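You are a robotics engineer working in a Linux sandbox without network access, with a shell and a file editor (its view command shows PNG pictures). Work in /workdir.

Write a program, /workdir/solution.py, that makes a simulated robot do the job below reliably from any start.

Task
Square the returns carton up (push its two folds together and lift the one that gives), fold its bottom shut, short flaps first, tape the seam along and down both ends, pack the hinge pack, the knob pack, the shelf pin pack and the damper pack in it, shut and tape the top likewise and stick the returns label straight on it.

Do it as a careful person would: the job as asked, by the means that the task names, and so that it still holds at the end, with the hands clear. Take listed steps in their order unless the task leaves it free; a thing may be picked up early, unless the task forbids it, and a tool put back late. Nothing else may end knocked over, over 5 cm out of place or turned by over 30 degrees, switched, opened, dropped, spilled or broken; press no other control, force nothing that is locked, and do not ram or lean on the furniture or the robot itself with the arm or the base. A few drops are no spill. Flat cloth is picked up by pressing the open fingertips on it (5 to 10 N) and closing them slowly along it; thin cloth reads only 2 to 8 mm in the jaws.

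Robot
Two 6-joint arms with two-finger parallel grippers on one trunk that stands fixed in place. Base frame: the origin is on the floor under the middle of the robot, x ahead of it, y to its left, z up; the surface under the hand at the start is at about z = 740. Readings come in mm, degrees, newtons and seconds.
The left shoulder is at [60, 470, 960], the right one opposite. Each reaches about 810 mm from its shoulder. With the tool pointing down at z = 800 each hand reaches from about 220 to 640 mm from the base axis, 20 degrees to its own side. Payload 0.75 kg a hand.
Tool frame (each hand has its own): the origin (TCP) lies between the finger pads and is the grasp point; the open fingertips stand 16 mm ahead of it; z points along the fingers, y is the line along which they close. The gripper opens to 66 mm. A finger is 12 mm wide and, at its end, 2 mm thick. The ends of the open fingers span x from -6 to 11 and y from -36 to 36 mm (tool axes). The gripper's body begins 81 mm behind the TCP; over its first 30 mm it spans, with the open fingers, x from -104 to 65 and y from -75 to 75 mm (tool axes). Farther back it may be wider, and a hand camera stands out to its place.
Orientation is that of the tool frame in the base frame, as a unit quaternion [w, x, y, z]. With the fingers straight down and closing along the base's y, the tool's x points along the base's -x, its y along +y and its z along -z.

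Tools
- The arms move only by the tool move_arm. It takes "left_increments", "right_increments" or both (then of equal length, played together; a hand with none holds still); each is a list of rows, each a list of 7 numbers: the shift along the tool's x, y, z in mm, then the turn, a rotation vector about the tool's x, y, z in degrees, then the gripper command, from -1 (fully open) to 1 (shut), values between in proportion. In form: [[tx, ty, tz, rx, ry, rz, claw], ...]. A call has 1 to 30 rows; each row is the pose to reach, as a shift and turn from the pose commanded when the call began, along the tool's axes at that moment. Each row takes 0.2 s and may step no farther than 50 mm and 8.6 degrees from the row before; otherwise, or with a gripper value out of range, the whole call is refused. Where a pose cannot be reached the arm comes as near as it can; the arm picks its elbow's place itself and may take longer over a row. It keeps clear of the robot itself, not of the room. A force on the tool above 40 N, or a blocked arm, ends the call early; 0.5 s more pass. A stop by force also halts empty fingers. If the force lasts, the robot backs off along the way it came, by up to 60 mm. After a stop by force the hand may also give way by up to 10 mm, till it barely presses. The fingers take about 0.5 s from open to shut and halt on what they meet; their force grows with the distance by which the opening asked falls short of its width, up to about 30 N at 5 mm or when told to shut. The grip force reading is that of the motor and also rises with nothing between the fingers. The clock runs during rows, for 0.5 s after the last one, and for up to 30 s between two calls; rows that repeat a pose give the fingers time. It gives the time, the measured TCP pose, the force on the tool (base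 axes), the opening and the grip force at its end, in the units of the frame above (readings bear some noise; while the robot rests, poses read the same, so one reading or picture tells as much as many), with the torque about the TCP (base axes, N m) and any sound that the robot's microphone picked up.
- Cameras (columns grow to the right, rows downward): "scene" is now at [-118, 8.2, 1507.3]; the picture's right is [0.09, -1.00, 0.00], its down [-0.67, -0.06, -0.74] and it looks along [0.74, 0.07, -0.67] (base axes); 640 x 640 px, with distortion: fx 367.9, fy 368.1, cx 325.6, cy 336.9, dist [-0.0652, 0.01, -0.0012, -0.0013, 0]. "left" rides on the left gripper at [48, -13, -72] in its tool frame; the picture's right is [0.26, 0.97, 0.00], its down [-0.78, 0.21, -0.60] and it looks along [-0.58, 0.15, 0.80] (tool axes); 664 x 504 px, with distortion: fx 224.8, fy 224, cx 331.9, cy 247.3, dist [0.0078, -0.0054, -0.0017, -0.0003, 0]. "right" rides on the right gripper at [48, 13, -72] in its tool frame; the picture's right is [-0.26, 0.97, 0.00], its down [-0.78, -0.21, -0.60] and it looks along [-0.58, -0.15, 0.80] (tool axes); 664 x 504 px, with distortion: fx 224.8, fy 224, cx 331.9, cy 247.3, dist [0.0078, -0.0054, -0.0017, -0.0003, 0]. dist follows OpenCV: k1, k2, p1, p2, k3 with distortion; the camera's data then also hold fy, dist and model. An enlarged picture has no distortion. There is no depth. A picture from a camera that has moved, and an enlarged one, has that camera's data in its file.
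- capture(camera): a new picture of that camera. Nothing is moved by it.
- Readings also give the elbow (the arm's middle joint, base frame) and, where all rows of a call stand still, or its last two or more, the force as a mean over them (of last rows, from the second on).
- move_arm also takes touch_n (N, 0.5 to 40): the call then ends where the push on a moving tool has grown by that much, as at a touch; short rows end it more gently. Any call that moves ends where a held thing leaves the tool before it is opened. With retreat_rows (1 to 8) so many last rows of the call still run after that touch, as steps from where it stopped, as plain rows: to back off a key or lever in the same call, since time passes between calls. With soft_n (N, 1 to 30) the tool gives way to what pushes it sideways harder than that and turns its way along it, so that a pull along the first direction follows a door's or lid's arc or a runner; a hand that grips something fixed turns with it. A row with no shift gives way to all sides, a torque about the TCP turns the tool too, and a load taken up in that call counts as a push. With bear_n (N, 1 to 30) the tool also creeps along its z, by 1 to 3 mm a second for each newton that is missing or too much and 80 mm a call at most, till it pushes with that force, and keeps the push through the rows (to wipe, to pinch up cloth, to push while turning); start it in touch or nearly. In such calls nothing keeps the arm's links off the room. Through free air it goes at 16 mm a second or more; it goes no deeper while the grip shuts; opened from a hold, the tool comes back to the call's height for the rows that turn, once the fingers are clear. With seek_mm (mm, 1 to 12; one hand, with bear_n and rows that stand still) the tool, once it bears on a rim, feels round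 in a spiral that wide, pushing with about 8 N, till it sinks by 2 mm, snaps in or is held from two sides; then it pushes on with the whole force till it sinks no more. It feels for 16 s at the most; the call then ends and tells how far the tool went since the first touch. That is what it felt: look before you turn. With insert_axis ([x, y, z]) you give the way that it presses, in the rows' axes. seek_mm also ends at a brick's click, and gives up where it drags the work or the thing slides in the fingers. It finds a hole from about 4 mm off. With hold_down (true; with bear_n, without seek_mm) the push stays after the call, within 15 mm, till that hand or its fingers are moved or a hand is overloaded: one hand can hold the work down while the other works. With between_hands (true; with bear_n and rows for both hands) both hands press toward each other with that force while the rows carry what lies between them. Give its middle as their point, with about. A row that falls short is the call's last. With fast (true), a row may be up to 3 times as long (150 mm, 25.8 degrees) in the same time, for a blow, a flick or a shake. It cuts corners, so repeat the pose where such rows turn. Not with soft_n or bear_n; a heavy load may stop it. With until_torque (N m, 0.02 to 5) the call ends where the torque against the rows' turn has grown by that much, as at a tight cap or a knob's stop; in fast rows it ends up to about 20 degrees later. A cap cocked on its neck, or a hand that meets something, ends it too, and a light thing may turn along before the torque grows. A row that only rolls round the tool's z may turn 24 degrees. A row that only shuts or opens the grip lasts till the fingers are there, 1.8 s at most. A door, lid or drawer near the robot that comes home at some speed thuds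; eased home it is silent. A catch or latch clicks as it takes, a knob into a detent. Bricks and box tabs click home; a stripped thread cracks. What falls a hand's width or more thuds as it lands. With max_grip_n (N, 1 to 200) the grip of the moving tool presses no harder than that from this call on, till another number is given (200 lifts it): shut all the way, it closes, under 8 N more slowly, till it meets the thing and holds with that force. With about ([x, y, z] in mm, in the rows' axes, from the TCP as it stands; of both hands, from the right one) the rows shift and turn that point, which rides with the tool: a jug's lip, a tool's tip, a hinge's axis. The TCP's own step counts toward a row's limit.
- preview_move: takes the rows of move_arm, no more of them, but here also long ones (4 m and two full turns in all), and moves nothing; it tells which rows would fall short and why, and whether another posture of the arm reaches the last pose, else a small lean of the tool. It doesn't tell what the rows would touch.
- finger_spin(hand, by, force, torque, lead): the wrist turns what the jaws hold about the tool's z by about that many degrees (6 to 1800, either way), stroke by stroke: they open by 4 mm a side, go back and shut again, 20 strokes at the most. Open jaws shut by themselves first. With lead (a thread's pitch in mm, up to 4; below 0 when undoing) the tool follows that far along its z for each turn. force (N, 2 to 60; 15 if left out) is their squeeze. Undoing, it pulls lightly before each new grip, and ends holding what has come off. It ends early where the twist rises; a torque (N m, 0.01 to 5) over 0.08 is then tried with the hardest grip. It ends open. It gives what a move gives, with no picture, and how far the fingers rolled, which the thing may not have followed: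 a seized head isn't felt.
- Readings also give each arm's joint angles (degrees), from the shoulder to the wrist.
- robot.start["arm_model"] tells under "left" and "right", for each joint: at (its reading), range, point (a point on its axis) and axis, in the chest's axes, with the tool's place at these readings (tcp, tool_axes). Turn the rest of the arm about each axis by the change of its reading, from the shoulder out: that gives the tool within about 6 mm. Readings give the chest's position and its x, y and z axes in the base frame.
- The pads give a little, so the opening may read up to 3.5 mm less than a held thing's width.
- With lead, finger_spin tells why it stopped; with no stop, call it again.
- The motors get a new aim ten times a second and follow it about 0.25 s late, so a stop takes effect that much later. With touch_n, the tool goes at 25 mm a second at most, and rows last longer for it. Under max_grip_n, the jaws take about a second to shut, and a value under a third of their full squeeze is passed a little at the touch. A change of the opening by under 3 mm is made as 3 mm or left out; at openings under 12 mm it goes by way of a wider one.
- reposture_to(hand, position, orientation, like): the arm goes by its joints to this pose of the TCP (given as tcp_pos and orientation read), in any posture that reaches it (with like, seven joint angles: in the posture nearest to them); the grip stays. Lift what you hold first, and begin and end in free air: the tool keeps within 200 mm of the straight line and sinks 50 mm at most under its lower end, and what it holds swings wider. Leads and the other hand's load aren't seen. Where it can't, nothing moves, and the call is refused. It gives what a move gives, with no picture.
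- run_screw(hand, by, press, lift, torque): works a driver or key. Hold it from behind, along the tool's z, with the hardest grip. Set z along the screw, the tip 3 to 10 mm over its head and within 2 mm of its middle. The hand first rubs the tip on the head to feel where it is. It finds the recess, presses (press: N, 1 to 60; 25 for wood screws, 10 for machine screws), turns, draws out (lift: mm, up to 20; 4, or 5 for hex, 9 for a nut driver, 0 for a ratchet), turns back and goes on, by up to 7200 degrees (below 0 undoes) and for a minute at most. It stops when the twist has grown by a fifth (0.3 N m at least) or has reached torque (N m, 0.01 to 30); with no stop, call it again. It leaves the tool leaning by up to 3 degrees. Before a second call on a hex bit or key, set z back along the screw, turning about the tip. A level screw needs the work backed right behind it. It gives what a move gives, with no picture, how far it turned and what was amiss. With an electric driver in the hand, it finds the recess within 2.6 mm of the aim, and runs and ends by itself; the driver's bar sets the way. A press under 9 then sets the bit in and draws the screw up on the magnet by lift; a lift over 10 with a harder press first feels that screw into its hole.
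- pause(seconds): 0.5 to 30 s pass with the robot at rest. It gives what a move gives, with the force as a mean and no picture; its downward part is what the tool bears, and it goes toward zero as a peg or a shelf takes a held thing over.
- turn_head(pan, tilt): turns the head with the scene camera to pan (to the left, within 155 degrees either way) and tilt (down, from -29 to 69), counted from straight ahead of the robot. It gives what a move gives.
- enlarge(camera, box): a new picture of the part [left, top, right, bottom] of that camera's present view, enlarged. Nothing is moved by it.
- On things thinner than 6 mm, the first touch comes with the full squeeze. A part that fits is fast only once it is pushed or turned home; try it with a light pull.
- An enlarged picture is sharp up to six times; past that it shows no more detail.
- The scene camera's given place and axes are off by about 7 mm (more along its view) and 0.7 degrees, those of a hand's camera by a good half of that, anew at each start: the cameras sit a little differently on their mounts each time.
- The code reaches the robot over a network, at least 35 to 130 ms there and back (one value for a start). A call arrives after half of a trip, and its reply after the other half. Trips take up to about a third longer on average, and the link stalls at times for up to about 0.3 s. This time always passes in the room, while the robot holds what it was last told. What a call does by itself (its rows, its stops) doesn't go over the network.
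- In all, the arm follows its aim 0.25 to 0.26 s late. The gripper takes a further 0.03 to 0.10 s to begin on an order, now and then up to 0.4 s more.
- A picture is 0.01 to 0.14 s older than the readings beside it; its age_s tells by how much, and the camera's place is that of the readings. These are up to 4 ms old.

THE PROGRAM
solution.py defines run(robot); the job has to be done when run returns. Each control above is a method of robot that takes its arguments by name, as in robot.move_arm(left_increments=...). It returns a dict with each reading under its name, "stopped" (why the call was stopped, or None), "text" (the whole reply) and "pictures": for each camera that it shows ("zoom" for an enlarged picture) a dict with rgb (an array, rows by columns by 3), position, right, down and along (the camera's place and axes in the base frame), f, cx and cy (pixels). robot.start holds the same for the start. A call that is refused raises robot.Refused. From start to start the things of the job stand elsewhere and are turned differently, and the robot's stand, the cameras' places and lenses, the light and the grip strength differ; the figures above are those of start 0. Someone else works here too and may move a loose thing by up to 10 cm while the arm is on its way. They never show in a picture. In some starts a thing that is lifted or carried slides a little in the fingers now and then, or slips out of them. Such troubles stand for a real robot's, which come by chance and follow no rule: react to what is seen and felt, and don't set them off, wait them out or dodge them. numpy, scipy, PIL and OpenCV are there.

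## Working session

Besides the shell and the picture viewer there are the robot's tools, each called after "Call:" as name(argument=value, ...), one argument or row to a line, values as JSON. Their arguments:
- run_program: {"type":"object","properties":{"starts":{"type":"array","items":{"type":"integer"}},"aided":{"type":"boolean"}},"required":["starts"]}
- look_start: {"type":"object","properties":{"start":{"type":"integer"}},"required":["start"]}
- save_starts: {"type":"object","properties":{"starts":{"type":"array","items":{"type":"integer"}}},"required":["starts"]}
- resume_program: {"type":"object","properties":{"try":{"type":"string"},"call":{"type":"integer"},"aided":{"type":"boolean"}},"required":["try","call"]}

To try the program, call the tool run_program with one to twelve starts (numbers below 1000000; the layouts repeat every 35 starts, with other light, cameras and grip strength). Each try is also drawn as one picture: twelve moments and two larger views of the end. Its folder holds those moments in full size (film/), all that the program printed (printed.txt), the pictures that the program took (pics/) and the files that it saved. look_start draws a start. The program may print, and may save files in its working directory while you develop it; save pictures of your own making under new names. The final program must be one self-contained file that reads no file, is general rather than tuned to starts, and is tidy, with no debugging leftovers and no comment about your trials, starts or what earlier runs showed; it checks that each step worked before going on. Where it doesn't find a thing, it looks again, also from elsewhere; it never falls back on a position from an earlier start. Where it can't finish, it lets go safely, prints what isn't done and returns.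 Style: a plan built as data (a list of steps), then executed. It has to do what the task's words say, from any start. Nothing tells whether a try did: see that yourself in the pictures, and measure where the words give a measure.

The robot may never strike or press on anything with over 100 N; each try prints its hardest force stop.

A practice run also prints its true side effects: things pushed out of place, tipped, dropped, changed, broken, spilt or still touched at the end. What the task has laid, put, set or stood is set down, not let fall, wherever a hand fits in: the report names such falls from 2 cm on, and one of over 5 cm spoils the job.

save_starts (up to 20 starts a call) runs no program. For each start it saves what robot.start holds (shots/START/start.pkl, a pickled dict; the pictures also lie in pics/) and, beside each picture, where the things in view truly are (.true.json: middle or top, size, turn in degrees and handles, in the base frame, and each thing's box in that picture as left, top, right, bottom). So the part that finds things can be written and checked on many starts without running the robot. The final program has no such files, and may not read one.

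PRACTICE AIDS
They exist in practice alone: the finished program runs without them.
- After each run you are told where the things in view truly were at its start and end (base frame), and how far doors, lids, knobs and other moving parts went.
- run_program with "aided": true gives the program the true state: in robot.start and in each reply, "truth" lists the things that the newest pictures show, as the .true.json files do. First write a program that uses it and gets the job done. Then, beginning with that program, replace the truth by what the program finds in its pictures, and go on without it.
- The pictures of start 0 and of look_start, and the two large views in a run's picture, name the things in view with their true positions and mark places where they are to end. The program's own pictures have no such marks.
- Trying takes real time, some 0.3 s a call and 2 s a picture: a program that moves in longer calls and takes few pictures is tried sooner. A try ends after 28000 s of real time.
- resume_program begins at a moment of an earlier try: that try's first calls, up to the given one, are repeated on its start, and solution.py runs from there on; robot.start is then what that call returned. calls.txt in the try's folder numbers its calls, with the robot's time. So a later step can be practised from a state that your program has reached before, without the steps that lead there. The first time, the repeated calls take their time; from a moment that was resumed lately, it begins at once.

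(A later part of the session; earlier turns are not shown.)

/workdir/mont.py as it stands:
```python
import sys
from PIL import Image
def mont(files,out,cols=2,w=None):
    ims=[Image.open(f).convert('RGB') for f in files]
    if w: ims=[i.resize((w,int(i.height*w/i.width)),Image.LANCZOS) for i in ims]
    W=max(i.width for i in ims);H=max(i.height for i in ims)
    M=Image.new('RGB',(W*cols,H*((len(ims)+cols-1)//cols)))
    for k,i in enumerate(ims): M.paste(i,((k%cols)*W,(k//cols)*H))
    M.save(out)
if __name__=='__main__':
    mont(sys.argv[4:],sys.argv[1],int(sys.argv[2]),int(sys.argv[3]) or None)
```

```bash
cd /workdir && cat prog/40_rig.py prog/50_job.py dev/harness.py
```

```text
# ----------------------------------------------------------------- the robot

class Rig:
    """Moves the two arms through true poses and takes pictures with true camera poses."""

    def __init__(self, robot):
        self.robot = robot
        self.arms = {hand: Arm(hand) for hand in HANDS}
        self.left, self.right = self.arms["left"], self.arms["right"]
        self.obstacles = dict(FURNITURE)
        self.head_error = np.zeros(6)
        self.overview = None  # the last whole view of the scene camera
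        self.balance = {}
        self.chance = np.random.default_rng(0)
        self.read(robot.start)
        for arm in self.arms.values():
            arm.goal = arm.aim = arm.joints

    def call(self, control, **arguments):
        reply = getattr(self.robot, control)(**arguments)
        self.read(reply)
        return reply

    def read(self, reply):
        if "left_tcp_pos" not in reply:
            return
        self.readings = {key: value for key, value in reply.items() if key != "pictures"}
        for hand, arm in self.arms.items():
            rough = np.delete(reply[hand + "_joint angles"], 2)
            told = Pose(reply[hand + "_tcp_pos"], Rotation.from_quat(np.roll(reply[hand + "_orientation"], -1)).as_matrix())
            finer = [q for q in arm.nominal_postures(told) if np.abs(q - rough).max() < .5]
            arm.joints = (finer[0] + rough) / 2 if finer else rough

    def width(self, hand):
        return self.readings[hand + "_gripper_width"]

    # Moving

    def relax(self, hand):
        """Aims an arm at where it is, so that it presses on nothing and its aim is known exactly."""
        arm = self.arms[hand]
        arm.goal, arm.effort, arm.drift = arm.joints, np.zeros(6), np.zeros(6)
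        arm.aim = arm.joints - arm.lag(arm.joints, arm.drift)
        pose = arm.nominal(arm.aim)
        try:
            self.call("reposture_to", hand=hand, position=pose.p.tolist(), like=np.insert(arm.aim, 2, 0).tolist(),
                      orientation=np.roll(Rotation.from_matrix(pose.R).as_quat(), 1).tolist())
        except self.robot.Refused:
            arm.aim = arm.joints

    def play(self, rows, opening=None, **options):
        """Sends rows of motor aims to the arms, whose fingers go evenly to `opening` meanwhile.

        Raises Trouble if the robot stops short.
        """
        arguments = {}
        for hand, aims in rows.items():
            arm = self.arms[hand]
            steps = [arm.nominal(arm.aim).inverse @ arm.nominal(aim) for aim in aims]
            widths = np.linspace(arm.opening, arm.opening if opening is None else opening, len(aims) + 1)[1:]
            arm.opening = widths[-1]
            arguments[hand + "_increments"] = [np.r_[step.p, turn_of(step.R), 1 - 2 * width / OPEN].tolist()
                                               for step, width in zip(steps, widths)]
        reply = self.call("move_arm", **arguments, **options)
        reason = reply["stopped"] or next((key for key in reply if "out of reach" in key), None)
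        for hand, aims in rows.items():
            self.arms[hand].aim = aims[-1]
        if reason:
            for hand in HANDS:
                self.relax(hand)
            raise Trouble(f"a move ended early ({reason})")

    def move(self, speed=150, dwell=0, opening=None, **paths):
        """Takes one or both hands through waypoints, in step with each other.

        A waypoint is a Pose or a Press, reached on a straight line, or a posture, reached by the joints.
        """
        paths = {hand: path if isinstance(path, list) else [path] for hand, path in paths.items()}
        states = {hand: [np.r_[self.arms[hand].goal, self.arms[hand].effort]] for hand in paths}
        for k in range(max(map(len, paths.values()))):
            legs = {hand: self.leg(self.arms[hand], states[hand][-1], path[min(k, len(path) - 1)])
                    for hand, path in paths.items()}
            shares = np.linspace(0, 1, max(map(len, legs.values())))[1:]
            for hand, leg in legs.items():
                states[hand] += list(resample(leg, np.linspace(0, 1, len(leg)), shares))
        states = {hand: np.array(way) for hand, way in states.items()}
        clock = np.r_[0, np.cumsum(np.max([self.rows_for(self.arms[hand], way, speed)
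                                           for hand, way in states.items()], axis=0))]
        calls = int(clock[-1] / (26 - dwell)) + 1
        for k in range(calls):
            times = clock[-1] / calls * (k + eased(clock[-1] / calls))
            rows = {hand: [self.aim_for(self.arms[hand], state) for state in resample(way, clock, times)]
                    for hand, way in states.items()}
            self.play({hand: aims + aims[-1:] * dwell * (k == calls - 1) for hand, aims in rows.items()}, opening)

    @staticmethod
    def leg(arm, state, waypoint):
        """Postures and pressing torques, side by side, from a state to a waypoint."""
        if isinstance(waypoint, np.ndarray):
            way = np.linspace(state[:6], waypoint, int(np.abs(waypoint - state[:6]).max() / 2) + 2)
        else:
            way = arm.track(state[:6], [waypoint.pose if isinstance(waypoint, Press) else waypoint])
        effort = arm.torques(way[-1], waypoint.force, waypoint.at) if isinstance(waypoint, Press) else np.zeros(6)
        return np.hstack([way, np.linspace(state[6:], effort, len(way))])

    @staticmethod
    def rows_for(arm, states, speed):
        """How many rows of 0.2 s each step between states is to take."""
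        aims = states[:, :6] + states[:, 6:] / STIFFNESS
        places, _, links = arm.chain(aims)
        turned = norm(turn_of(links[-1][:-1].transpose(0, 2, 1) @ links[-1][1:]))
        return np.max([norm(np.diff(places[-1], axis=0)) / min(speed / 5, 32), turned / min(speed / 12, 6.2),
                       np.abs(np.diff(aims, axis=0)).max(1) / 12], axis=0) + 1e-6

    @staticmethod
    def aim_for(arm, state):
        """The motor aim that brings the joints to a state against weight and friction."""
        arm.drift = np.clip(arm.drift + np.clip((state[:6] - arm.goal) / .15, -1.2, 1.2), -1, 1)
        arm.goal, arm.effort = state[:6], state[6:]
        aim = arm.goal - arm.lag(arm.goal, arm.drift) + arm.effort / STIFFNESS
        return np.clip(aim, LIMITS[:, 0] + .5, LIMITS[:, 1] - .5)

    def grip(self, force=200, **openings):
        """Sets the opening of one or both hands."""
        for hand, opening in openings.items():
            self.arms[hand].opening = opening
        self.play({hand: [self.arms[hand].aim] * 3 for hand in openings}, max_grip_n=force)

    # Keeping clear

    def clearance(self, hand, postures, ignore=(), opening=None):
        """For each posture, the least distance of the arm from the obstacles and from the other arm."""
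        centres, radii = self.arms[hand].balls(postures, opening)
        gaps = [box_distance(box, centres) for name, boxes in self.obstacles.items() if name not in ignore
                for box in boxes]
        for other in self.arms.values():
            if other.name != hand and other.name not in ignore:
                others, other_radii = other.balls(other.goal)
                gaps.append((norm(centres[:, :, None] - others[0]) - other_radii).min(-1) - 10)
        return (np.min(gaps, axis=0) - radii).min(-1)

    def way_is_clear(self, hand, corners, margin=28):
        """Whether a way through postures keeps a margin, or near its ends as much as they have."""
        way = np.vstack([np.linspace(a, b, int(np.abs(b - a).max() / 3) + 2) for a, b in zip(corners, corners[1:])])
        centres = self.arms[hand].balls(way)[0]
        gone = np.r_[0, np.cumsum(norm(np.diff(centres, axis=0)).max(1))]
        gaps = self.clearance(hand, way)
        needed = np.minimum(gaps[0] - 2 + .15 * gone, gaps[-1] - 2 + .15 * (gone[-1] - gone))
        return np.all(gaps > np.minimum(needed, margin))

    def route(self, hand, end):
        """Postures that lead an arm clear of everything to the posture `end`."""
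        arm = self.arms[hand]

        def raised(q, height):
            above = arm.postures(arm.pose_at(q) + height * Z)
            near = [p for p in above if np.abs(p - q).max() < 70]
            return near[0] if near else np.clip(q - vec(0, height / 8, 0, 0, 0, 0), *(LIMITS + (4, -4)).T)

        start = arm.goal
        vias = [[]] + [[raised(start, height), raised(end, height)] for height in (50, 100, 170, 250)]
        for spread in np.repeat((10, 20, 30, 45), 50):
            pair = [q + self.chance.normal(size=6) * spread * vec(.8, .7, .7, 1, 1, 1) - vec(.4, .6, 0, 0, 0, 0) * spread
                    for q in (start, end)]
            vias.append([np.clip(q, *(LIMITS + (4, -4)).T) for q in pair])
        for via in vias:
            if self.way_is_clear(hand, [start, *via, end]):
                return [*via, end]
        raise Unreachable(f"the {hand} arm has no clear way to {arm.pose_at(end).p.round()}")

    def posture_for(self, hand, poses):
        """A posture at the first pose from which the arm can go on through the others."""
        arm = self.arms[hand]
        poses = [pose.pose if isinstance(pose, Press) else pose for pose in poses]
        for q in sorted(arm.postures(poses[0]), key=lambda q: abs(q[3]) + .3 * np.abs(q - arm.goal).max()):
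            try:
                arm.track(q, poses[1:])
                return q
            except Unreachable:
                continue
        raise Unreachable(f"the {hand} hand cannot work at {poses[-1].p.round()}")

    def travel(self, hand, goal, then=()):
        """Takes a hand through free air to a posture, or to a pose from which it can follow `then`."""
        end = goal if isinstance(goal, np.ndarray) else self.posture_for(hand, [goal, *then])
        if np.abs(end - self.arms[hand].goal).max() > .05:
            self.move(speed=200, **{hand: self.route(hand, end)})

    # Looking

    def look(self, camera="scene", at=None, span=500):
        """A new view; with `at`, of the scene camera enlarged to show `span` mm around that place."""
        if at is None:
            view = View(self.call("capture", camera=camera)["pictures"][camera], self.balance.get(camera))
        else:
            whole = self.overview
            size = len(whole.value)
            half = min(span / 2 * whole.lens[0, 0] / (whole.pose.inverse @ at)[2], size / 2)
            middle = np.clip(whole.pixels(at), half, size - half)
            box = [int(edge) for edge in np.r_[middle - half, middle + half]]
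            view = View(self.call("enlarge", camera=camera, box=box)["pictures"]["zoom"], whole.balance)
        if camera == "scene":
            view.pose = view.told.nudged(self.head_error)
            self.overview = view if at is None else self.overview
        elif self.arms[camera].camera:
            view.pose = self.arms[camera].pose @ self.arms[camera].camera
        return view


def resample(rows, times, new_times):
    return np.column_stack([np.interp(new_times, times, column) for column in np.transpose(rows)])


def eased(rows):
    """Shares of a way that takes this many rows at full speed, with a gentle start and stop."""
    speeds = np.r_[.5, np.ones(int(np.ceil(max(rows - 1.3, 0)))), .55, .25]
    return np.cumsum(speeds) / speeds.sum()
# ------------------------------------------------------------------- the job

class Job:
    """The robot and what is known of the things on the table."""

    def __init__(self, robot):
        self.rig = Rig(robot)
        self.places = {}

    def note(self, name, pose):
        self.places[name] = pose
        self.rig.obstacles[name] = [(pose @ Pose(middle), size) for middle, size in BULKS[name]]

# ======================================================= development harness
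import base64, builtins, json, os, pickle, sys, time, traceback, types, zlib
from PIL import Image
np.set_printoptions(precision=1, suppress=True, linewidth=220)
_mod = types.ModuleType('sol'); sys.modules['sol'] = _mod
for _n, _c in list(globals().items()):
    if isinstance(_c, type) and _c.__module__ == Pose.__module__ and _n != 'Pose':
        _c.__module__ = 'sol'; setattr(_mod, _n, _c)
Pose.__module__ = 'sol'; _mod.Pose = Pose
Rig.__getstate__ = lambda s: {k: v for k, v in s.__dict__.items() if k != 'robot'}
View.__getstate__ = lambda s: {**{k: v for k, v in s.__dict__.items() if k in ('told', 'pose', 'lens', 'distortion', 'balance')}, 'value': np.zeros((len(s.value), 0))}
def log(*a):
    with open('log.txt', 'a') as f: builtins.print(*a, file=f)
class Spy:
    def __init__(s, robot, n=0):
        s.robot, s.n, s.start, s.Refused, s.t = robot, n, robot.start, robot.Refused, robot.start.get('t', 0)
        s.truth = {t['name']: t for t in robot.start.get('truth', [])}; s.picture = None; s.keep = False
    def __getattr__(s, name):
        def call(**k):
            s.n += 1
            try: r = getattr(s.robot, name)(**k)
            except s.robot.Refused as e:
                log(f'#{s.n} REFUSED {name}: {str(e)[:200]}'); raise
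            s.t = r.get('t', s.t)
            if 'truth' in r: s.truth = {**s.truth, **{t['name']: t for t in r['truth']}}; s.fresh = [t['name'] for t in r['truth']]
            extra = [l for l in r['text'].split('\n') if l.strip() and not l.startswith(('t:', 'left_', 'right_', 'chest', 'head pan', 'right joints', 'left joints', 'stops so far'))]
            if extra and name not in ('capture', 'enlarge', 'turn_head'): log(f'#{s.n} {name}:', *[e[:200] for e in extra])
            for p in (r.get('pictures') or {}).values(): s.picture = p
            with open('calls.pkl', 'ab') as f: pickle.dump((s.n, name, k, {a: b for a, b in r.items() if a != 'pictures' or s.keep}), f)
            return r
        return call
def true_carton(T):
    """pose (z toward the carton's top) and corner angle"""
    g = lambda n: T.get('returns carton' + n)
    pts = {}
    for w, d in (('front', (0, -1)), ('back', (0, 1)), ('left', (-1, 0)), ('right', (1, 0))):
        for e, u in (('top', 1), ('bottom', -1)):
            if g(f' {w} {e} flap'): pts[(d[0] * 121.8, d[1] * 86.8, u * (50.5 if d[1] else 46.9))] = g(f' {w} {e} flap')['pivot']
        t = g('' if w == 'front' else f' {w} wall')
        if t: pts[(d[0] * 121.8, d[1] * 86.8, 0)] = t['centre']
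    if len(pts) < 4: return None
    A = np.array(list(pts)) * (-1, 1, 1); B = np.array(list(pts.values()), float)
    R = Rotation.align_vectors(B - B.mean(0), A - A.mean(0))[0].as_matrix()
    return Pose(B.mean(0) - R @ A.mean(0), R)
def tr(*names):
    T = SPY.truth
    log('    T', *[f"{''.join(w[:2] if w in('back',) else w[0] for w in k.split()[2:4])}={t['now']:.0f}" for k, t in sorted(T.items(), key=lambda kv: kv[0].split()[::-1]) if 'now' in t and abs(t['now']) > 2.5 and k in SPY.fresh and 'right wall' not in k and 'back wall' not in k],
        *[f"| {k.split()[-2][:3]}{k.split()[-1][:3]} {np.array(t['centre']).astype(int)} y{t['yaw']:.0f} t{t['tilt']:.0f}" for k, t in T.items() if k in ('returns carton',) + names])
def st(note='', hands=HANDS):
    out = []
    for h in ([hands] if isinstance(hands, str) else hands):
        a = RIG.arms[h]
        out.append(f"{h[0]} {a.pose.p.round().astype(int)} e{(a.pose.p - a.target.p)} q{np.round(a.joints - a.goal, 1)} F{np.round(RIG.readings[h + '_ft_force']).astype(int)} w{RIG.width(h)}")
    log(f'#{SPY.n} t{SPY.t:.0f} {note}:', ' ; '.join(out))
def pic(name, at=None, span=500, camera='scene'):
    if at is not None and RIG.overview is None: RIG.look()
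    v = RIG.look(camera, None if at is None else np.array(at, float), span)
    Image.fromarray(v.rgb).save(name + '.png'); pickle.dump((SPY.picture, v.pose, RIG.arms, SPY.truth), open(name + '.pkl', 'wb'))
    return v
def mark(name):
    os.makedirs('marks', exist_ok=True); pickle.dump((SPY.n, JOB), open(f'mark_{name}.pkl', 'wb')); log(f'== mark {name} #{SPY.n} t{SPY.t:.0f}')
_leg = Rig.leg
def _checked_leg(arm, state, waypoint):
    way = _leg(arm, state, waypoint); c, r = arm.balls(way[:, :6])
    for name, boxes in RIG.obstacles.items():
        g = min([(box_distance(b, c) - r).min() for b in boxes], default=99)
        if g < (-5 if name == 'table' else 2) and name != 'carton': log(f'    !! #{SPY.n + 1} {arm.name} near {name}: {g:.0f}')
    return way
Rig.leg = staticmethod(_checked_leg)
_move = Rig.move
def _checked_move(s, *a, **k):
    out = _move(s, *a, **k); (c, r), (d, e) = s.left.balls(s.left.goal), s.right.balls(s.right.goal)
    g = (norm(c[0][:, None] - d[0]) - r[:, None] - e).min()
    if g < 5: log(f'    !! #{SPY.n} arms {g:.0f} apart')
    return out
Rig.move = _checked_move
KNOWN = {'left': [.45, .4, -.35, -3.0, .45, -1.5, 0, -2, 1.7, .2, 0, -.45], 'right': [.4, -.35, .3, -1.9, 1.6, -1.3, 5.5, 1, -1.7, -.2, -.1, .4]}
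def run(robot):
    global SPY, JOB, RIG
    if STATE:
        n, JOB = pickle.loads(zlib.decompress(base64.b64decode(STATE))); SPY = Spy(robot, n); JOB.rig.robot = SPY; JOB.rig.read(robot.start)
    else:
        SPY = Spy(robot); JOB = Job(SPY)
    RIG = JOB.rig
    try: experiment(JOB, RIG)
    except Exception:
        log(traceback.format_exc()[-1500:])
        try: pic('fail'); tr()
        except Exception: pass
def strain(arm, q):
    places, ax, links = arm.chain(q)
    t = sum(w * np.cross(ax[1], places[k] + links[k] @ p - places[1])[2] for k, p, w in LINK_WEIGHTS) / 1000
    return -t + (arm.torques(q, -arm.load[0] * Z, arm.load[1])[1] if arm.load else 0)
```

```bash
cd /workdir && cat dev/c0.py dev/k1.py dry.py last.sh lab.py
```

```text
DOWN = axes(-Z, y=Y)
def begin(job, rig):
    for h in HANDS:
        rig.arms[h].error = np.array(KNOWN[h]); rig.relax(h)
    st('relaxed')
    rig.move(speed=250, left=REST, right=REST); st('rest')
    rig.call('turn_head', pan=-10, tilt=52); pic('start')
    P = lambda n, a=0: Pose(SPY.truth[n]['centre'], turn((SPY.truth[n]['yaw'] + a) * Z))
    job.note('tape gun', P('red tape gun') @ Pose((141.5, -50, 0))); job.note('label', P('returns label', 90))
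    for n in PACKS: job.note(n, P(n))
def gun_hold(lean, x=-182):
    return placing((3, 0, 4), (x, 31.5, -8), np.diag([-1., 1, -1]) @ turn(-lean * Y))
def true_hold(rig, hold):
    g = SPY.truth['red tape gun']; hand = rig.right.pose
    def f(x):
        G = hand @ hold.nudged(x).inverse
        return np.r_[G @ vec(-141.5, 50, 0) - g['centre'], G @ vec(-235, 32, 0) - g['handles'][0], 2 * (np.degrees(np.arccos(G.R[2, 2])) - g['tilt']), x / vec(4, 2, 4, 3, 30, 5)]
    x = least_squares(f, np.zeros(6)).x; log('   hold change', x); return hold.nudged(x) if norm(f(x)[:6]) < 15 else hold
def upright(yaw):
    P = true_carton({k: SPY.truth[k] for k in SPY.fresh})
    return Pose(P.p, turn((wrap(P.yaw - yaw, 180) + yaw) * Z))
def standing(): return upright(-90)
def along_x(): return upright(0)
def on_flap(C, d, a, r=55, gap=0, most=64, F=None):
    half, z = (120, 46.9) if abs(d[0]) else (85, 50.5); b = min(a, most)
    P = C @ placing(TIP, d * (half - r * sin(a) + (3.6 + gap) * cos(a)) + Z * (z + r * cos(a) + (3.6 + gap) * sin(a)), axes(-d * cos(b) - Z * sin(b), x=Z * cos(b) - d * sin(b)))
    return P if F is None else Press(P, -F * C.R @ (d * cos(a) + Z * sin(a)))
GUN_BALLS = np.array([(0, 0, z, 15) for z in (-15, 0, 15)] + [(-30, 15, z, 22) for z in (-9, 9)] + [(*(ROLL_AT + 28 * vec(cos(a), sin(a), 0)), 30) for a in range(0, 360, 60)] + [(x, 33, 0, 19) for x in range(-280, -160, 28)])
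def carry_gun(rig, hold): rig.right.carried = np.column_stack([hold.inverse @ GUN_BALLS[:, :3], GUN_BALLS[:, 3]])
def roller(C, hold, x, z, th, F=None):
    P = C @ Pose((x, 0, z), axes(-Y, x=cos(th) * X - sin(th) * Z)) @ hold
    return P if F is None else Press(P, C.R @ np.asarray(F, float), hold.inverse.p)
def gun_now(C, hold):
    h = true_hold(RIG, hold); G = C.inverse @ RIG.right.pose @ h.inverse
    log('   roller', G.p, 'th', angle_of(G.R[0, 0], -G.R[2, 0]).round(1), 'n', np.degrees(G.R[:, 2]), *[k for k in SPY.fresh if 'carton' not in k and 'pack' not in k and 'label' not in k and 'gun' not in k])
def gun_hold(lean, x=-182):
    return placing((3, 0, 4), (x, 31.5, -8), np.diag([1., -1, -1]) @ turn(lean * Y))
ENDS = dict(left=-1, right=1)
def from_end(s, pitch, roll=0):
    up = vec(-s * sin(pitch), 0, cos(pitch))
    return axes(vec(-s * cos(pitch), 0, -sin(pitch)), x=up * cos(roll) - Y * sin(roll)), Y * cos(roll) + up * sin(roll)
def fork(C, s, x, u, z, roll=0, finger=-1, pitch=36):
    R, o = from_end(s, pitch, roll)
    return C @ placing(TIP, vec(s * x, 85 - u, 50.5 + z) - finger * 34 * o, R)
def both(rig, f, **k): rig.move(**{h: f(s) for h, s in ENDS.items()}, **k)
def fork(C, s, x, u, z, roll=0, w=66, F=0, pitch=31):
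    R, o = from_end(s, pitch, roll); finger = TIP - R.T @ o * (w / 2 + 1)
    return Press(C @ placing(finger, vec(s * x, 85 - u, 50.5 + z), R), -F * Z, finger)
def on_long(C, s, a, gap=0, F=0, r=60):
    R = turn(-45 * (s > 0) * np.interp(a, (20, 90), (1, .3)) * Z) @ from_end(s, 45)[0]; d = -s * Y
    return Press(C @ placing(TIP, d * (85 - r * sin(a) + (6 + gap) * cos(a)) + Z * (50.5 + r * cos(a) + (6 + gap) * sin(a)), R), -F * C.R @ (d * cos(a) + Z * sin(a)))
def experiment(job, rig):
    pic('s'); C = standing(); log(C.p, C.yaw); tr()
    def show(k, p=True):
        st(k); tr()
        if p: pic(k, C.p + 60 * Z, 420)
    rig.grip(force=10, left=66, right=66)
    both(rig, lambda s: [fork(C, s, 135, 119, 45), fork(C, s, 135, 52, 45), fork(C, s, 102, 52, 30)], speed=100)
    both(rig, lambda s: [fork(C, s, 95, 52, 12, F=3), fork(C, s, 92, 52, 0, F=12)], speed=50); show('b1')
    both(rig, lambda s: [fork(C, s, 92, 52, -r / 40, r, F=12) for r in range(15, 91, 15)], speed=80); show('b2')
    both(rig, lambda s: fork(C, s, 92, 52, -2.3, 90, 30, F=12), speed=12, opening=30); rig.call('pause', seconds=3); show('b3'); mark('rolled')
    both(rig, lambda s: fork(C, s, 92, 52, -2.3, 90, 66, F=12), speed=15, opening=66); tr()
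    both(rig, lambda s: [fork(C, s, 92, 52, -2, 75, F=12), fork(C, s, 92, 52, -1.5, 60, F=12), fork(C, s, 92, 52, 0, 60), fork(C, s, 135, 52, 12, 60), fork(C, s, 175, 52, 35, 60)], speed=80); show('b4'); mark('far')
    C = standing(); rig.grip(left=0, right=0); a0 = dict(left=SPY.truth['returns carton back bottom flap']['now'], right=0)
    rig.move(**{h: [on_long(C + 50 * Z + s * 150 * C.R[:, 0], s, a0[h], 15), on_long(C + 50 * Z, s, a0[h], 15), on_long(C, s, a0[h], 15)] for h, s in ENDS.items()}); show('b5')
    rig.move(speed=50, **{h: on_long(C, s, a0[h], F=1.5) for h, s in ENDS.items()}); tr()
    for k, A in enumerate(([.15, .3], [.45, .6], [.75, .9, 1])):
        rig.move(speed=60, **{h: [on_long(C, s, a0[h] + (90 - a0[h]) * a, F=3.5) for a in A] for h, s in ENDS.items()}); show(f'c{k}')
    rig.call('pause', seconds=4)
    both(rig, lambda s: [on_long(C, s, a) for a in (75, 60, 45)] + [on_long(C + 40 * Z, s, 40)], speed=80); show('c3'); mark('creased')
    C = standing()
    def end(C, s, gap=0, F=0, z=15): return Press(C @ placing(TIP, (s * (127 + gap), 0, z), from_end(s, 48)[0]), -s * F * C.R[:, 0])
    both(rig, lambda s: [end(C, s, 15, z=140), end(C, s, 15)]); rig.grip(left=66, right=66)
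    D = Pose((405, -165, C.p[2]), turn(-40 * Z))
    both(rig, lambda s: [end(C, s, 0, 3)], speed=50); show('c4')
    both(rig, lambda s: [end(C.toward(D, k / 6), s, 0, 3) for k in range(1, 7)], speed=100); show('c5')
    both(rig, lambda s: [end(D, s, 15)], speed=50); show('c6'); mark('turned')
"""kinematic dry run of solution.py; usage: dry.py [start]"""
import os,sys,json,glob,pickle,shutil
shutil.rmtree('/tmp/dry',ignore_errors=True); os.makedirs('/tmp/dry'); os.chdir('/tmp/dry')
exec(compile(open('/workdir/solution.py').read(),'/workdir/solution.py','exec'))
N=int(sys.argv[1]) if len(sys.argv)>1 else 0
class Fake:
    class Refused(Exception): pass
    def __init__(s):
        s.s0=pickle.load(open(f'/workdir/shots/{N}/start.pkl','rb')); s.A={h:Arm(h) for h in HANDS}; s.t=0
        s.q={h:np.delete(s.s0[h+'_joint angles'],2) for h in HANDS}; s.w={h:66 for h in HANDS}
        s.T=list(pickle.load(open('/workdir/runs/010_start0/start.pkl','rb'))[3].values())
        if STATE:
            J=pickle.loads(zlib.decompress(base64.b64decode(STATE)))[1]; s.q={h:J.rig.arms[h].aim for h in HANDS}; s.T=s.T+J.rig.readings.get('truth',[])
        s.start=s.reply()
    def reply(s,**k):
        r=dict(t=s.t,stopped=None,text='',truth=s.T,**k)
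        for h in HANDS:
            q=s.q[h]+s.A[h].lag(s.q[h],np.zeros(6)); P=s.A[h].nominal(q)
            r.update({h+'_tcp_pos':P.p,h+'_orientation':np.roll(Rotation.from_matrix(P.R).as_quat(),1),h+'_joint angles':np.insert(q,2,0),h+'_gripper_width':round(s.w[h]),h+'_ft_force':[0,0,0],h+'_ft_torque':[0,0,0],h+'_grip_force':0})
        return r
    def go(s,h,P,near):
        Q=s.A[h].nominal_postures(P); assert Q,('out of reach',h,P.p)
        q=min(Q,key=lambda q:abs(q-near).sum())
        if abs(q[4])<6 and abs(s.q[h][4])>=6: log(f'    !! #{SPY.n} {h} wrist singular',q.round())
        s.q[h]=q
    def reposture_to(s,hand,position,orientation,like):
        s.go(hand,Pose(position,Rotation.from_quat(np.roll(orientation,-1)).as_matrix()),np.delete(like,2)); s.t+=1; return s.reply()
    def move_arm(s,**k):
        for h in HANDS:
            P=s.A[h].nominal(s.q[h]); last=P; rows=k.get(h+'_increments',[]); assert len(rows)<=30
            for row in rows:
                n=P.nudged(row[:6]); assert norm(n.p-last.p)<50 and norm(turn_of(last.R.T@n.R))<8.6,'row too long'; last=n
                s.go(h,n,s.q[h]); s.w[h]=(1-row[6])*33
            if rows: T=.2*len(rows)+.7
        s.t+=T; return s.reply()
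    def capture(s,camera): return s.reply(pictures={camera:s.s0['pictures'][camera]})
    def enlarge(s,camera,box): return s.reply(pictures={'zoom':s.s0['pictures'][camera]})
    def pause(s,**k): return s.reply()
    turn_head=pause
run(Fake())
L=open('log.txt').read()
print(L if os.environ.get('V') else '\n'.join(l for l in L.split('Traceback')[0].split('\n') if '!!' in l or l.startswith('>'))+L[len(L.split('Traceback')[0]):][-700:])
d=$(ls -d /workdir/runs/* | sort -V | tail -1); [ -n "$R" ] && d=$(ls -d /workdir/runs/$R); cd $d; c=$1; w=$2; shift; shift; rm -f ../../my/m.png
F=$(for f in "$@" fail; do ls -v $f.png 2>/dev/null; done); [ -n "$F" ] && python3 ../../mont.py ../../my/m.png $c $w $F; grep -v '^ *[~^]*$' log.txt | cut -c1-${W:-230} | tail -${N:-40}; date +%T
import glob as _g
for _f in sorted(_g.glob('/workdir/prog/*.py'))+['/workdir/dev/harness.py']: exec(compile(open(_f).read(),_f,'exec'))
log=print
def rd(n): return _g.glob(f'/workdir/runs/{n:03d}_*')[0] if isinstance(n,int) else f'/workdir/runs/{n[0]:03d}_start{n[1]}'
def ld(n,name): return pickle.load(open(f'{rd(n)}/{name}.pkl','rb'))
def calls(n):
    out=[]
    with open(rd(n)+'/calls.pkl','rb') as f:
        while True:
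            try: out.append(pickle.load(f))
            except EOFError: return out
def ldview(n,name):
    p,pose,arms,T=ld(n,name); v=View(p); v.pose=pose; return v,arms,T
def sheet(ims,cols,w=None,out='/workdir/my/m.png'):
    if w: ims=[cv2.resize(i,(w,int(i.shape[0]*w/i.shape[1])),interpolation=cv2.INTER_AREA) for i in ims]
    W=max(i.shape[1] for i in ims);H=max(i.shape[0] for i in ims)
    M=np.zeros((H*((len(ims)+cols-1)//cols),W*cols,3),np.uint8)
    for k,i in enumerate(ims): M[(k//cols)*H:(k//cols)*H+i.shape[0],(k%cols)*W:(k%cols)*W+i.shape[1]]=i
    Image.fromarray(M).save(out)
def sketch(im,view,shape,col=(0,255,0)):
    for solid in shape:
        cv2.polylines(im,[cv2.convexHull(np.round(np.clip(view.pixels(solid),-5000,5000)*8).astype(np.int32))],True,col,1,cv2.LINE_AA,3)
    return im
```

```bash
cd /workdir && for f in s1 f1 f5 t2 t4 t5; do echo "=== $f"; cat dev/$f.py; done; N=30 ./last.sh 3 400 b1 b2 b3 b4
```

```text
=== s1
def experiment(job, rig):
    begin(job, rig)
    c = SPY.truth['returns carton']; e = turn(c['yaw'] * Z) @ X; f = np.cross(Z, e)
    o = vec(*c['centre'][:2], TABLE) - 120 * e
    RR = axes(-Z, x=e); RL = lambda lean: axes(e * sin(lean) - Z * cos(lean), x=-e)
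    def fork(a): return placing(TIP, o + e * (240 + 8 + 170 * cos(a)) + Z * (170 * sin(a) - 4), RR)
    def push(a): return min(16, 300 * (240 + 170 * cos(a)) / (240 * 170 * sin(a)))
    now = lambda: 180 - SPY.truth['returns carton back wall']['now']
    rig.grip(right=50, left=40)
    stop = placing(TIP, o - 5 * e + 1.2 * Z, RL(23))
    rig.travel('left', stop - 12 * e + 40 * Z); rig.travel('right', fork(2) + 18 * e + 40 * Z)
    rig.move(speed=80, left=[stop - 12 * e, stop], right=[fork(2) + 18 * e, fork(2)]); mid = o + 120 * e + 80 * Z
    for A, speed, dwell in (([2], 50, 2), ([4, 7, 12], 15, 0), ([18, 22, 26, 30, 35, 42, 50, 62], 50, 0)):
      rig.move(speed=speed, dwell=dwell, left=[Press(stop, .8 * push(a) * e) for a in A], right=[Press(fork(a), -push(a) * e) for a in A]); st(A[-1]); tr()
    if now() < 40: return
    wall = lambda a: placing(TIP, o + 55 * Z + e * (51.4 * cos(a) / sin(a) - 6), RL(60))
    rig.move(speed=80, left=stop - 10 * e + 5 * Z, right=fork(62)); st('rest'); tr(); pic('b0', mid, 500)
    rig.move(left=[wall(90), wall(62)]); st('wall'); tr()
    mark('wall')
    for k, top in enumerate((90, 100, 106, 112)):
        A = np.linspace(now(), top, 5)
        rig.move(speed=70, left=[Press(wall(a), 1.4 * push(a) * e) for a in A], right=[Press(fork(a), -1.4 * push(a) * e) for a in A]); st(A[-1]); tr(); pic(f'b{k+1}', mid, 500)
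        A = np.linspace(top, top - 22, 4)
        rig.move(speed=70, left=[wall(a) - 6 * e for a in A], right=[fork(a) + 3 * e for a in A]); st('back'); tr()
        if now() > 88: break
    rig.call('pause', seconds=15); tr(); pic('b8', mid, 500)
    mark('square')
=== f1
def experiment(job, rig):
    pic('s')
    c = SPY.truth['returns carton']; e = turn(c['yaw'] * Z) @ X; f = np.cross(Z, e)
    C = Pose(vec(*c['centre'][:2], lying_level(90)), axes(-f, x=e))
    def hand(C, s, gap=0): return C @ placing(TIP, (s * (123.6 + gap), 26, 10), axes(-s * X, x=Z))
    rig.grip(right=0)
    rig.move(left=rig.left.target - 20 * e + 60 * Z); rig.grip(left=66); rig.move(left=hand(C, -1, 20)); tr()
    rig.move(right=[placing(TIP, C @ vec(126, 68, 10), axes(-e - Z, x=-f)), hand(C, 1)]); rig.grip(right=66); tr(); pic('b0', C.p, 550)
    def carry(Cs, F=9, **k): rig.move(left=[Press(hand(c, -1), F * c.R[:, 0]) for c in Cs], right=[Press(hand(c, 1), -F * c.R[:, 0]) for c in Cs], **k)
    rig.move(speed=50, left=hand(C, -1)); carry([C], dwell=2); st('clamp'); tr(); mark('clamp')
    Cs = [Pose(vec(*(C.p[:2] + vec(-55, 10) * a / 90), TABLE + 88.6 * cos(a) + 137 * sin(a) + 12), turn(-a * e) @ C.R) for a in range(0, 91, 10)]
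    carry(Cs[:5], speed=100); st('half'); tr(); pic('b1', C.p, 550)
    carry(Cs[5:], speed=100); U = Cs[-1] - 11 * Z; carry([U], speed=40); st('down'); tr(); pic('b2', C.p, 550); job.U = U; mark('held')
    rig.move(speed=40, left=[hand(U, -1), hand(U, -1, 50)], right=[hand(U, 1), hand(U, 1, 50)]); tr(); pic('b3', C.p, 550); mark('free')
=== f5
def experiment(job, rig):
    pic('s')
    c = SPY.truth['returns carton']; e = turn(c['yaw'] * Z) @ X; f = np.cross(Z, e)
    C = Pose(vec(*c['centre'][:2], lying_level(90)), axes(-f, x=e))
    def hand(C, s, a=0, gap=0, r=48, y=0):
        b = min(a, 78)
        return C @ placing(TIP, (s * (120 - r * sin(a) + (3.6 + gap) * cos(a)), y, 46.9 + r * cos(a) + (3.6 + gap) * sin(a)), axes(-s * X * cos(b) - Z * sin(b), x=Z * cos(b) - s * X * sin(b)))
    def push(C, s, a, F): return Press(hand(C, s, a), F * C.R @ vec(-s * cos(a), 0, -sin(a)))
    rig.grip(right=0)
    rig.move(left=rig.left.target - 20 * e + 60 * Z); rig.grip(left=66); rig.move(left=hand(C, -1, 0, 20, y=26)); tr()
    rig.move(right=[placing(TIP, C @ vec(126, 68, 10), axes(-e - Z, x=-f)), hand(C, 1, r=-37, y=26)]); rig.grip(right=66); tr()
    C = C + 26 * Z
    rig.move(speed=60, right=hand(C, 1, 0, 2)); tr(); pic('b0', C.p, 550)
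    def carry(Cs, **k): rig.move(left=[push(c, -1, 7, 5) for c in Cs], right=[push(c, 1, 7, 5) for c in Cs], **k)
    rig.move(speed=50, left=hand(C, -1)); carry([C], dwell=2); st('clamp'); tr(); mark('clamp')
    Cs = [Pose(vec(*(C.p[:2] + vec(-55, 10) * a / 90), TABLE + 88.6 * cos(a) + 137 * sin(a) + 8), turn(-a * e) @ C.R) @ Pose(26 * Y) for a in range(0, 91, 10)]
    carry(Cs[:5], speed=100); st('half'); tr(); pic('b1', C.p, 550)
    carry(Cs[5:], speed=100); U = Cs[-1] - 8 * Z; carry([U], speed=40); st('down'); tr(); pic('b2', C.p, 550); job.U = U; mark('held')
    for A in ([15, 25], [35, 45], [55, 65]):
        rig.move(speed=70, left=[push(U, -1, a, 7) for a in A], right=[push(U, 1, a, 7) for a in A]); st(A[-1]); tr()
    A = (45, 20); rig.move(left=[hand(U, -1, a) for a in A], right=[hand(U, 1, a) for a in A]); tr(); mark('creased')
    a0 = 20
    for k, top in enumerate((90, 105, 120, 135, 150)):
        U = standing(); A = np.linspace(a0, top, 6)
        rig.move(left=hand(U, -1, a0), right=hand(U, 1, a0))
        rig.move(speed=70, dwell=1, left=[push(U, -1, a, 5 * (a > a0 + 20)) for a in A], right=[push(U, 1, a, 5 * (a > a0 + 20)) for a in A]); st(top); tr(); pic(f'c{k}', U.p + 50 * Z, 500)
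        reached = SPY.truth['returns carton right bottom flap']['now']
        a0 = top * .4; A = np.linspace(top, a0, 5)
        rig.move(speed=70, left=[hand(U, -1, a) for a in A], right=[hand(U, 1, a) for a in A]); tr(); mark(f'k{k}')
        if reached < top - 12: break
=== t2
def experiment(job, rig):
    pic('s'); C = along_x(); rig.obstacles['carton'] = [(C @ Pose((0, 0, -15)), (250, 180, 246))]
    rig.travel('left', REST); a = SPY.truth['returns carton back bottom flap']['now']
    d = vec(0, -sin(a), cos(a))
    def pinch(C, r=80): return C @ Pose(vec(0, 86, 51.5) + r * d, axes(-d, x=X))
    D = Pose((390, -140, C.p[2]), turn(-34 * Z))
    way = [pinch(C.toward(D, k / 6)) for k in range(7)]
    rig.travel('right', pinch(C, 125), way); rig.grip(right=20); rig.move(speed=80, right=way[0]); rig.grip(force=20, right=0); st('pinched', 'right'); tr(); pic('b0', C.p + 50 * Z, 500)
    rig.move(speed=120, right=way); st('turned', 'right'); tr()
    rig.grip(right=20); rig.move(right=pinch(D, 130)); pic('b1', D.p + 50 * Z, 500); tr()
    C = along_x() if abs(along_x().yaw + 34) < 10 else D
    hold = C @ placing(TIP, (-70, 0, 54.1), axes(X * sin(32) - Z * cos(32), x=-X))
    rig.obstacles['carton'] = [(C @ Pose((0, 0, -15)), (250, 180, 246))]
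    rig.travel('right', REST); rig.travel('left', hold + 75 * Z, [hold]); rig.move(speed=60, left=Press(hold, -16 * Z)); st('hold'); tr(); pic('b4', C.p + 50 * Z, 500); mark('hold')
    gun = job.places['tape gun']; hold = gun_hold(28); p = gun @ hold
    rig.grip(right=44); rig.travel('right', p + 80 * Z, [p]); rig.move(speed=80, dwell=1, right=p); st('at gun', 'right'); log(rig.right.goal)
    del rig.obstacles['tape gun']; rig.grip(right=0); rig.right.load = (4, hold.inverse @ vec(-120, 50, 0)); pic('b5', gun @ HANDLE_AT, 400); true_hold(rig, hold)
    rig.move(speed=80, dwell=3, right=p + 120 * Z); pic('b6', gun @ HANDLE_AT + 120 * Z, 400); true_hold(rig, hold); mark('lifted')
    rig.grip(force=15, right=0); rig.call('pause', seconds=1); rig.grip(right=0); pic('b7', gun @ HANDLE_AT + 120 * Z, 400); hold = true_hold(rig, hold); carry_gun(rig, hold)
    rig.travel('right', roller(C, hold, 180, 30, 90), [roller(C, hold, 0, 66, 75), roller(C, hold, -136, 0, 38)]); pic('b8'); job.hold = true_hold(rig, hold); log(rig.right.goal); mark('gun')
=== t4
def experiment(job, rig):
    pic('s'); C = along_x(); hold = true_hold(rig, gun_hold(48)); hold = true_hold(rig, hold); carry_gun(rig, hold); job.hold = hold
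    R = lambda *a: roller(C, hold, *a)
    def show(k, x=None):
        st(k, 'right'); tr(); gun_now(C, hold)
        if x is not None: pic(k, C @ vec(x, 0, 50), 380)
    rig.move(right=R(165, -2, 92)); rig.move(speed=50, right=R(135.6, -2, 92, -5 * X)); show('b0')
    rig.move(speed=40, right=[R(135.6, 50, 92, -5 * X), R(120, 66, 88, -2 * Z)]); show('b1')
    rig.move(speed=40, right=[R(100, 66.1, 86, -7 * Z), R(30, 66.1, 86, -7 * Z)]); show('b2', 50)
    side = C @ placing(TIP, (10, 66, 54.1), axes(-vec(-.5, .87, 1.05), x=Z))
    rig.move(speed=60, left=[rig.left.target, rig.left.target + 50 * Z - 20 * C.R[:, 0]]); tr()
    rig.grip(left=0); rig.travel('left', side + 50 * Z, [side]); rig.move(speed=60, left=Press(side, -16 * Z)); st('side', 'left'); tr()
    rig.move(speed=50, right=[R(-60, 66.1, 62, -6 * Z), R(-112, 66.1, 42, -5 * Z)]); show('b3'); mark('corner')
    rig.move(speed=30, right=[R(-140, 66.1, 38, -5 * Z), R(-138, 40, 36), R(-135.6, 34, 35, 5 * X)]); show('b4', -80)
    rig.move(speed=40, right=R(-135.6, -20, 35, 6 * X)); show('b5', -80); mark('down')
    for k, th in enumerate((45, 53, 62)):
        rig.move(speed=40, right=R(-123.6 - max(12, 29 * sin(th - 24.4)), -20, th, 6 * X)); show(f'b{6 + k}', -80)
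    rig.move(speed=40, right=R(-180, -20, 62)); show('b9', -80); mark('off')
    rig.move(speed=60, right=R(-180, -20, 62) - 100 * C.R[:, 1] + 30 * Z); show('c0', -80)
=== t5
def experiment(job, rig):
    pic('s'); C = along_x(); hold = job.hold
    R = lambda *a: roller(C, hold, *a); side = -C.R[:, 1]
    def see(k): rig.move(right=R(-180, 10, 62) + 190 * side); pic(k, C @ vec(-120, 0, 0), 260); rig.move(right=R(-170, 30, 35))
    for k in range(1, 6):
        rig.move(speed=60, right=R(-180, -20, 62) + 20 * k * side + 6 * k * Z); log('side', 20 * k)
    see('b0')
    def strip(y, z):
        nonlocal C
        C0 = C; C = C + y * C.R[:, 1]
        rig.move(speed=50, right=[R(-160, 40, 35), R(-135.6, 40, 35, 6 * X), R(-135.6, z, 35, 6 * X)]); log('strip', y); return C0
    C0 = strip(50, 0)
    for x in range(-150, -260, -20): rig.move(speed=50, right=R(x, 0, 35)); log('straight', x)
    C = C0; see('b1')
    C0 = strip(-50, 0)
    for th in (46, 50, 54, 58): rig.move(speed=40, right=R(-123.6 - max(12, 29 * sin(th - 24.4)), 0, th, 6 * X)); log('tilt', th); gun_now(C, hold)
    for z in (-10, -20, -35): rig.move(speed=40, right=R(-145, z, 54, 3 * X)); log('down', z); gun_now(C, hold)
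    for x in range(-170, -260, -20): rig.move(speed=50, right=R(x, -35, 54)); log('straight', x)
    C = C0; see('b2')
    rig.obstacles['carton'] = [(C @ Pose((0, 0, -40)), (250, 180, 196))]
    gun = job.places['tape gun']; p = gun @ hold
    rig.travel('right', p + 100 * Z, [p]); pic('b3'); mark('back')
    p2 = gun @ gun_hold(35)
    rig.move(speed=50, right=[p2 + 45 * Z, p2]); st('down', 'right'); pic('b4', gun @ HANDLE_AT, 400); rig.right.load = None; rig.right.carried = np.zeros((0, 4)); rig.grip(right=44); rig.move(right=p2 + 90 * Z); job.note('tape gun', gun); tr('red tape gun')
    rig.travel('right', C @ Pose((215, -40, 60), axes((-.2, .3, -1), x=X))); pic('b5', camera='right')
    rig.move(left=[rig.left.target, rig.left.target + 60 * Z]); rig.travel('left', REST); rig.travel('right', REST); pic('b6'); mark('taped')
#57 t119 b1: l [470  59 929] e[ 0.2 -1.  -3.3] q[ 0.1  0.4 -0.1  0.2 -0.2  1. ] F[ 1 -1 12] w66.0 ; r [ 492 -152  928] e[-1.8 -0.3 -4.2] q[ 0.1  0.1  0.7  0.2 -0.4  1.1] F[-1  0 14] w66.0
    T lb=103 rb=103 lw=88 | retcar [330 -64 876] y-82 t90
#59 t124 b2: l [439  39 959] e[-1.7  1.  -3. ] q[ 0.  -0.   0.5  0.2 -0.1  1. ] F[ 4 -3  8] w64.9 ; r [ 460 -138  958] e[-0.5 -1.8 -3.1] q[-0.1 -0.   0.5 -0.1 -0.3  1.3] F[5 1 8] w64.9
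    T bab=54 lb=98 rb=98 lw=88 | retcar [337 -63 876] y-82 t90
#62 t131 b3: l [439  47 942] e[-0.6 -0.2 -4. ] q[ 0.1  0.3  0.1 -0.2 -0.2  0.3] F[ 0 -2 15] w28.2 ; r [ 463 -145  942] e[ 0.7  0.2 -3.7] q[ 0.   0.4 -0.   0.1 -0.2  0. ] F[ 1  3 14] w28.9
    T bab=75 lb=99 rb=98 lw=88 | retcar [338 -63 876] y-82 t90
== mark rolled #63 t131
    T bab=55 lb=99 rb=99 lw=88 | retcar [334 -64 876] y-82 t90
#65 t137 b4: l [447 125 994] e[-0.8 -0.4  0.6] q[ 0.2 -0.2  0.2 -0.1 -0.3  0.1] F[ 6 -3 -1] w66.0 ; r [ 486 -221  995] e[-0.9 -0.4  1. ] q[-0.  -0.2  0.1 -0.1  0.1  0.3] F[ 1  0 -3] w66.0
    T bab=40 lb=84 rb=89 lw=88 | retcar [328 -65 876] y-82 t90
== mark far #66 t137
recent call last):
  File "solution.py", line 870, in run
    try: experiment(JOB, RIG)
  File "solution.py", line 945, in experiment
    rig.move(**{h: [on_long(C + 50 * Z + s * 150 * C.R[:, 0], s, a0[h], 15), on_long(C + 50 * Z, s, a0[h], 15), on_long(C, s, a0[h], 15)] for h, s in ENDS.items()}); show('b5')
  File "solution.py", line 857, in _checked_move
    out = _move(s, *a, **k); (c, r), (d, e) = s.left.balls(s.left.goal), s.right.balls(s.right.goal)
  File "solution.py", line 634, in move
    legs = {hand: self.leg(self.arms[hand], states[hand][-1], path[min(k, len(path) - 1)])
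  File "solution.py", line 849, in _checked_leg
    way = _leg(arm, state, waypoint); c, r = arm.balls(way[:, :6])
  File "solution.py", line 655, in leg
    way = arm.track(state[:6], [waypoint.pose if isinstance(waypoint, Press) else waypoint])
  File "solution.py", line 250, in track
    way.append(self.posture(start.toward(pose, (k + 1) / count), way[-1]))
  File "solution.py", line 240, in posture
    raise Unreachable(f"the {self.name} hand cannot reach {pose.p.round()}")
sol.Unreachable: the right hand cannot reach [ 313. -172. 1046.]
    T bab=40 lb=84 rb=89 lw=88 | retcar [328 -65 876] y-82 t90
04:52:37
```

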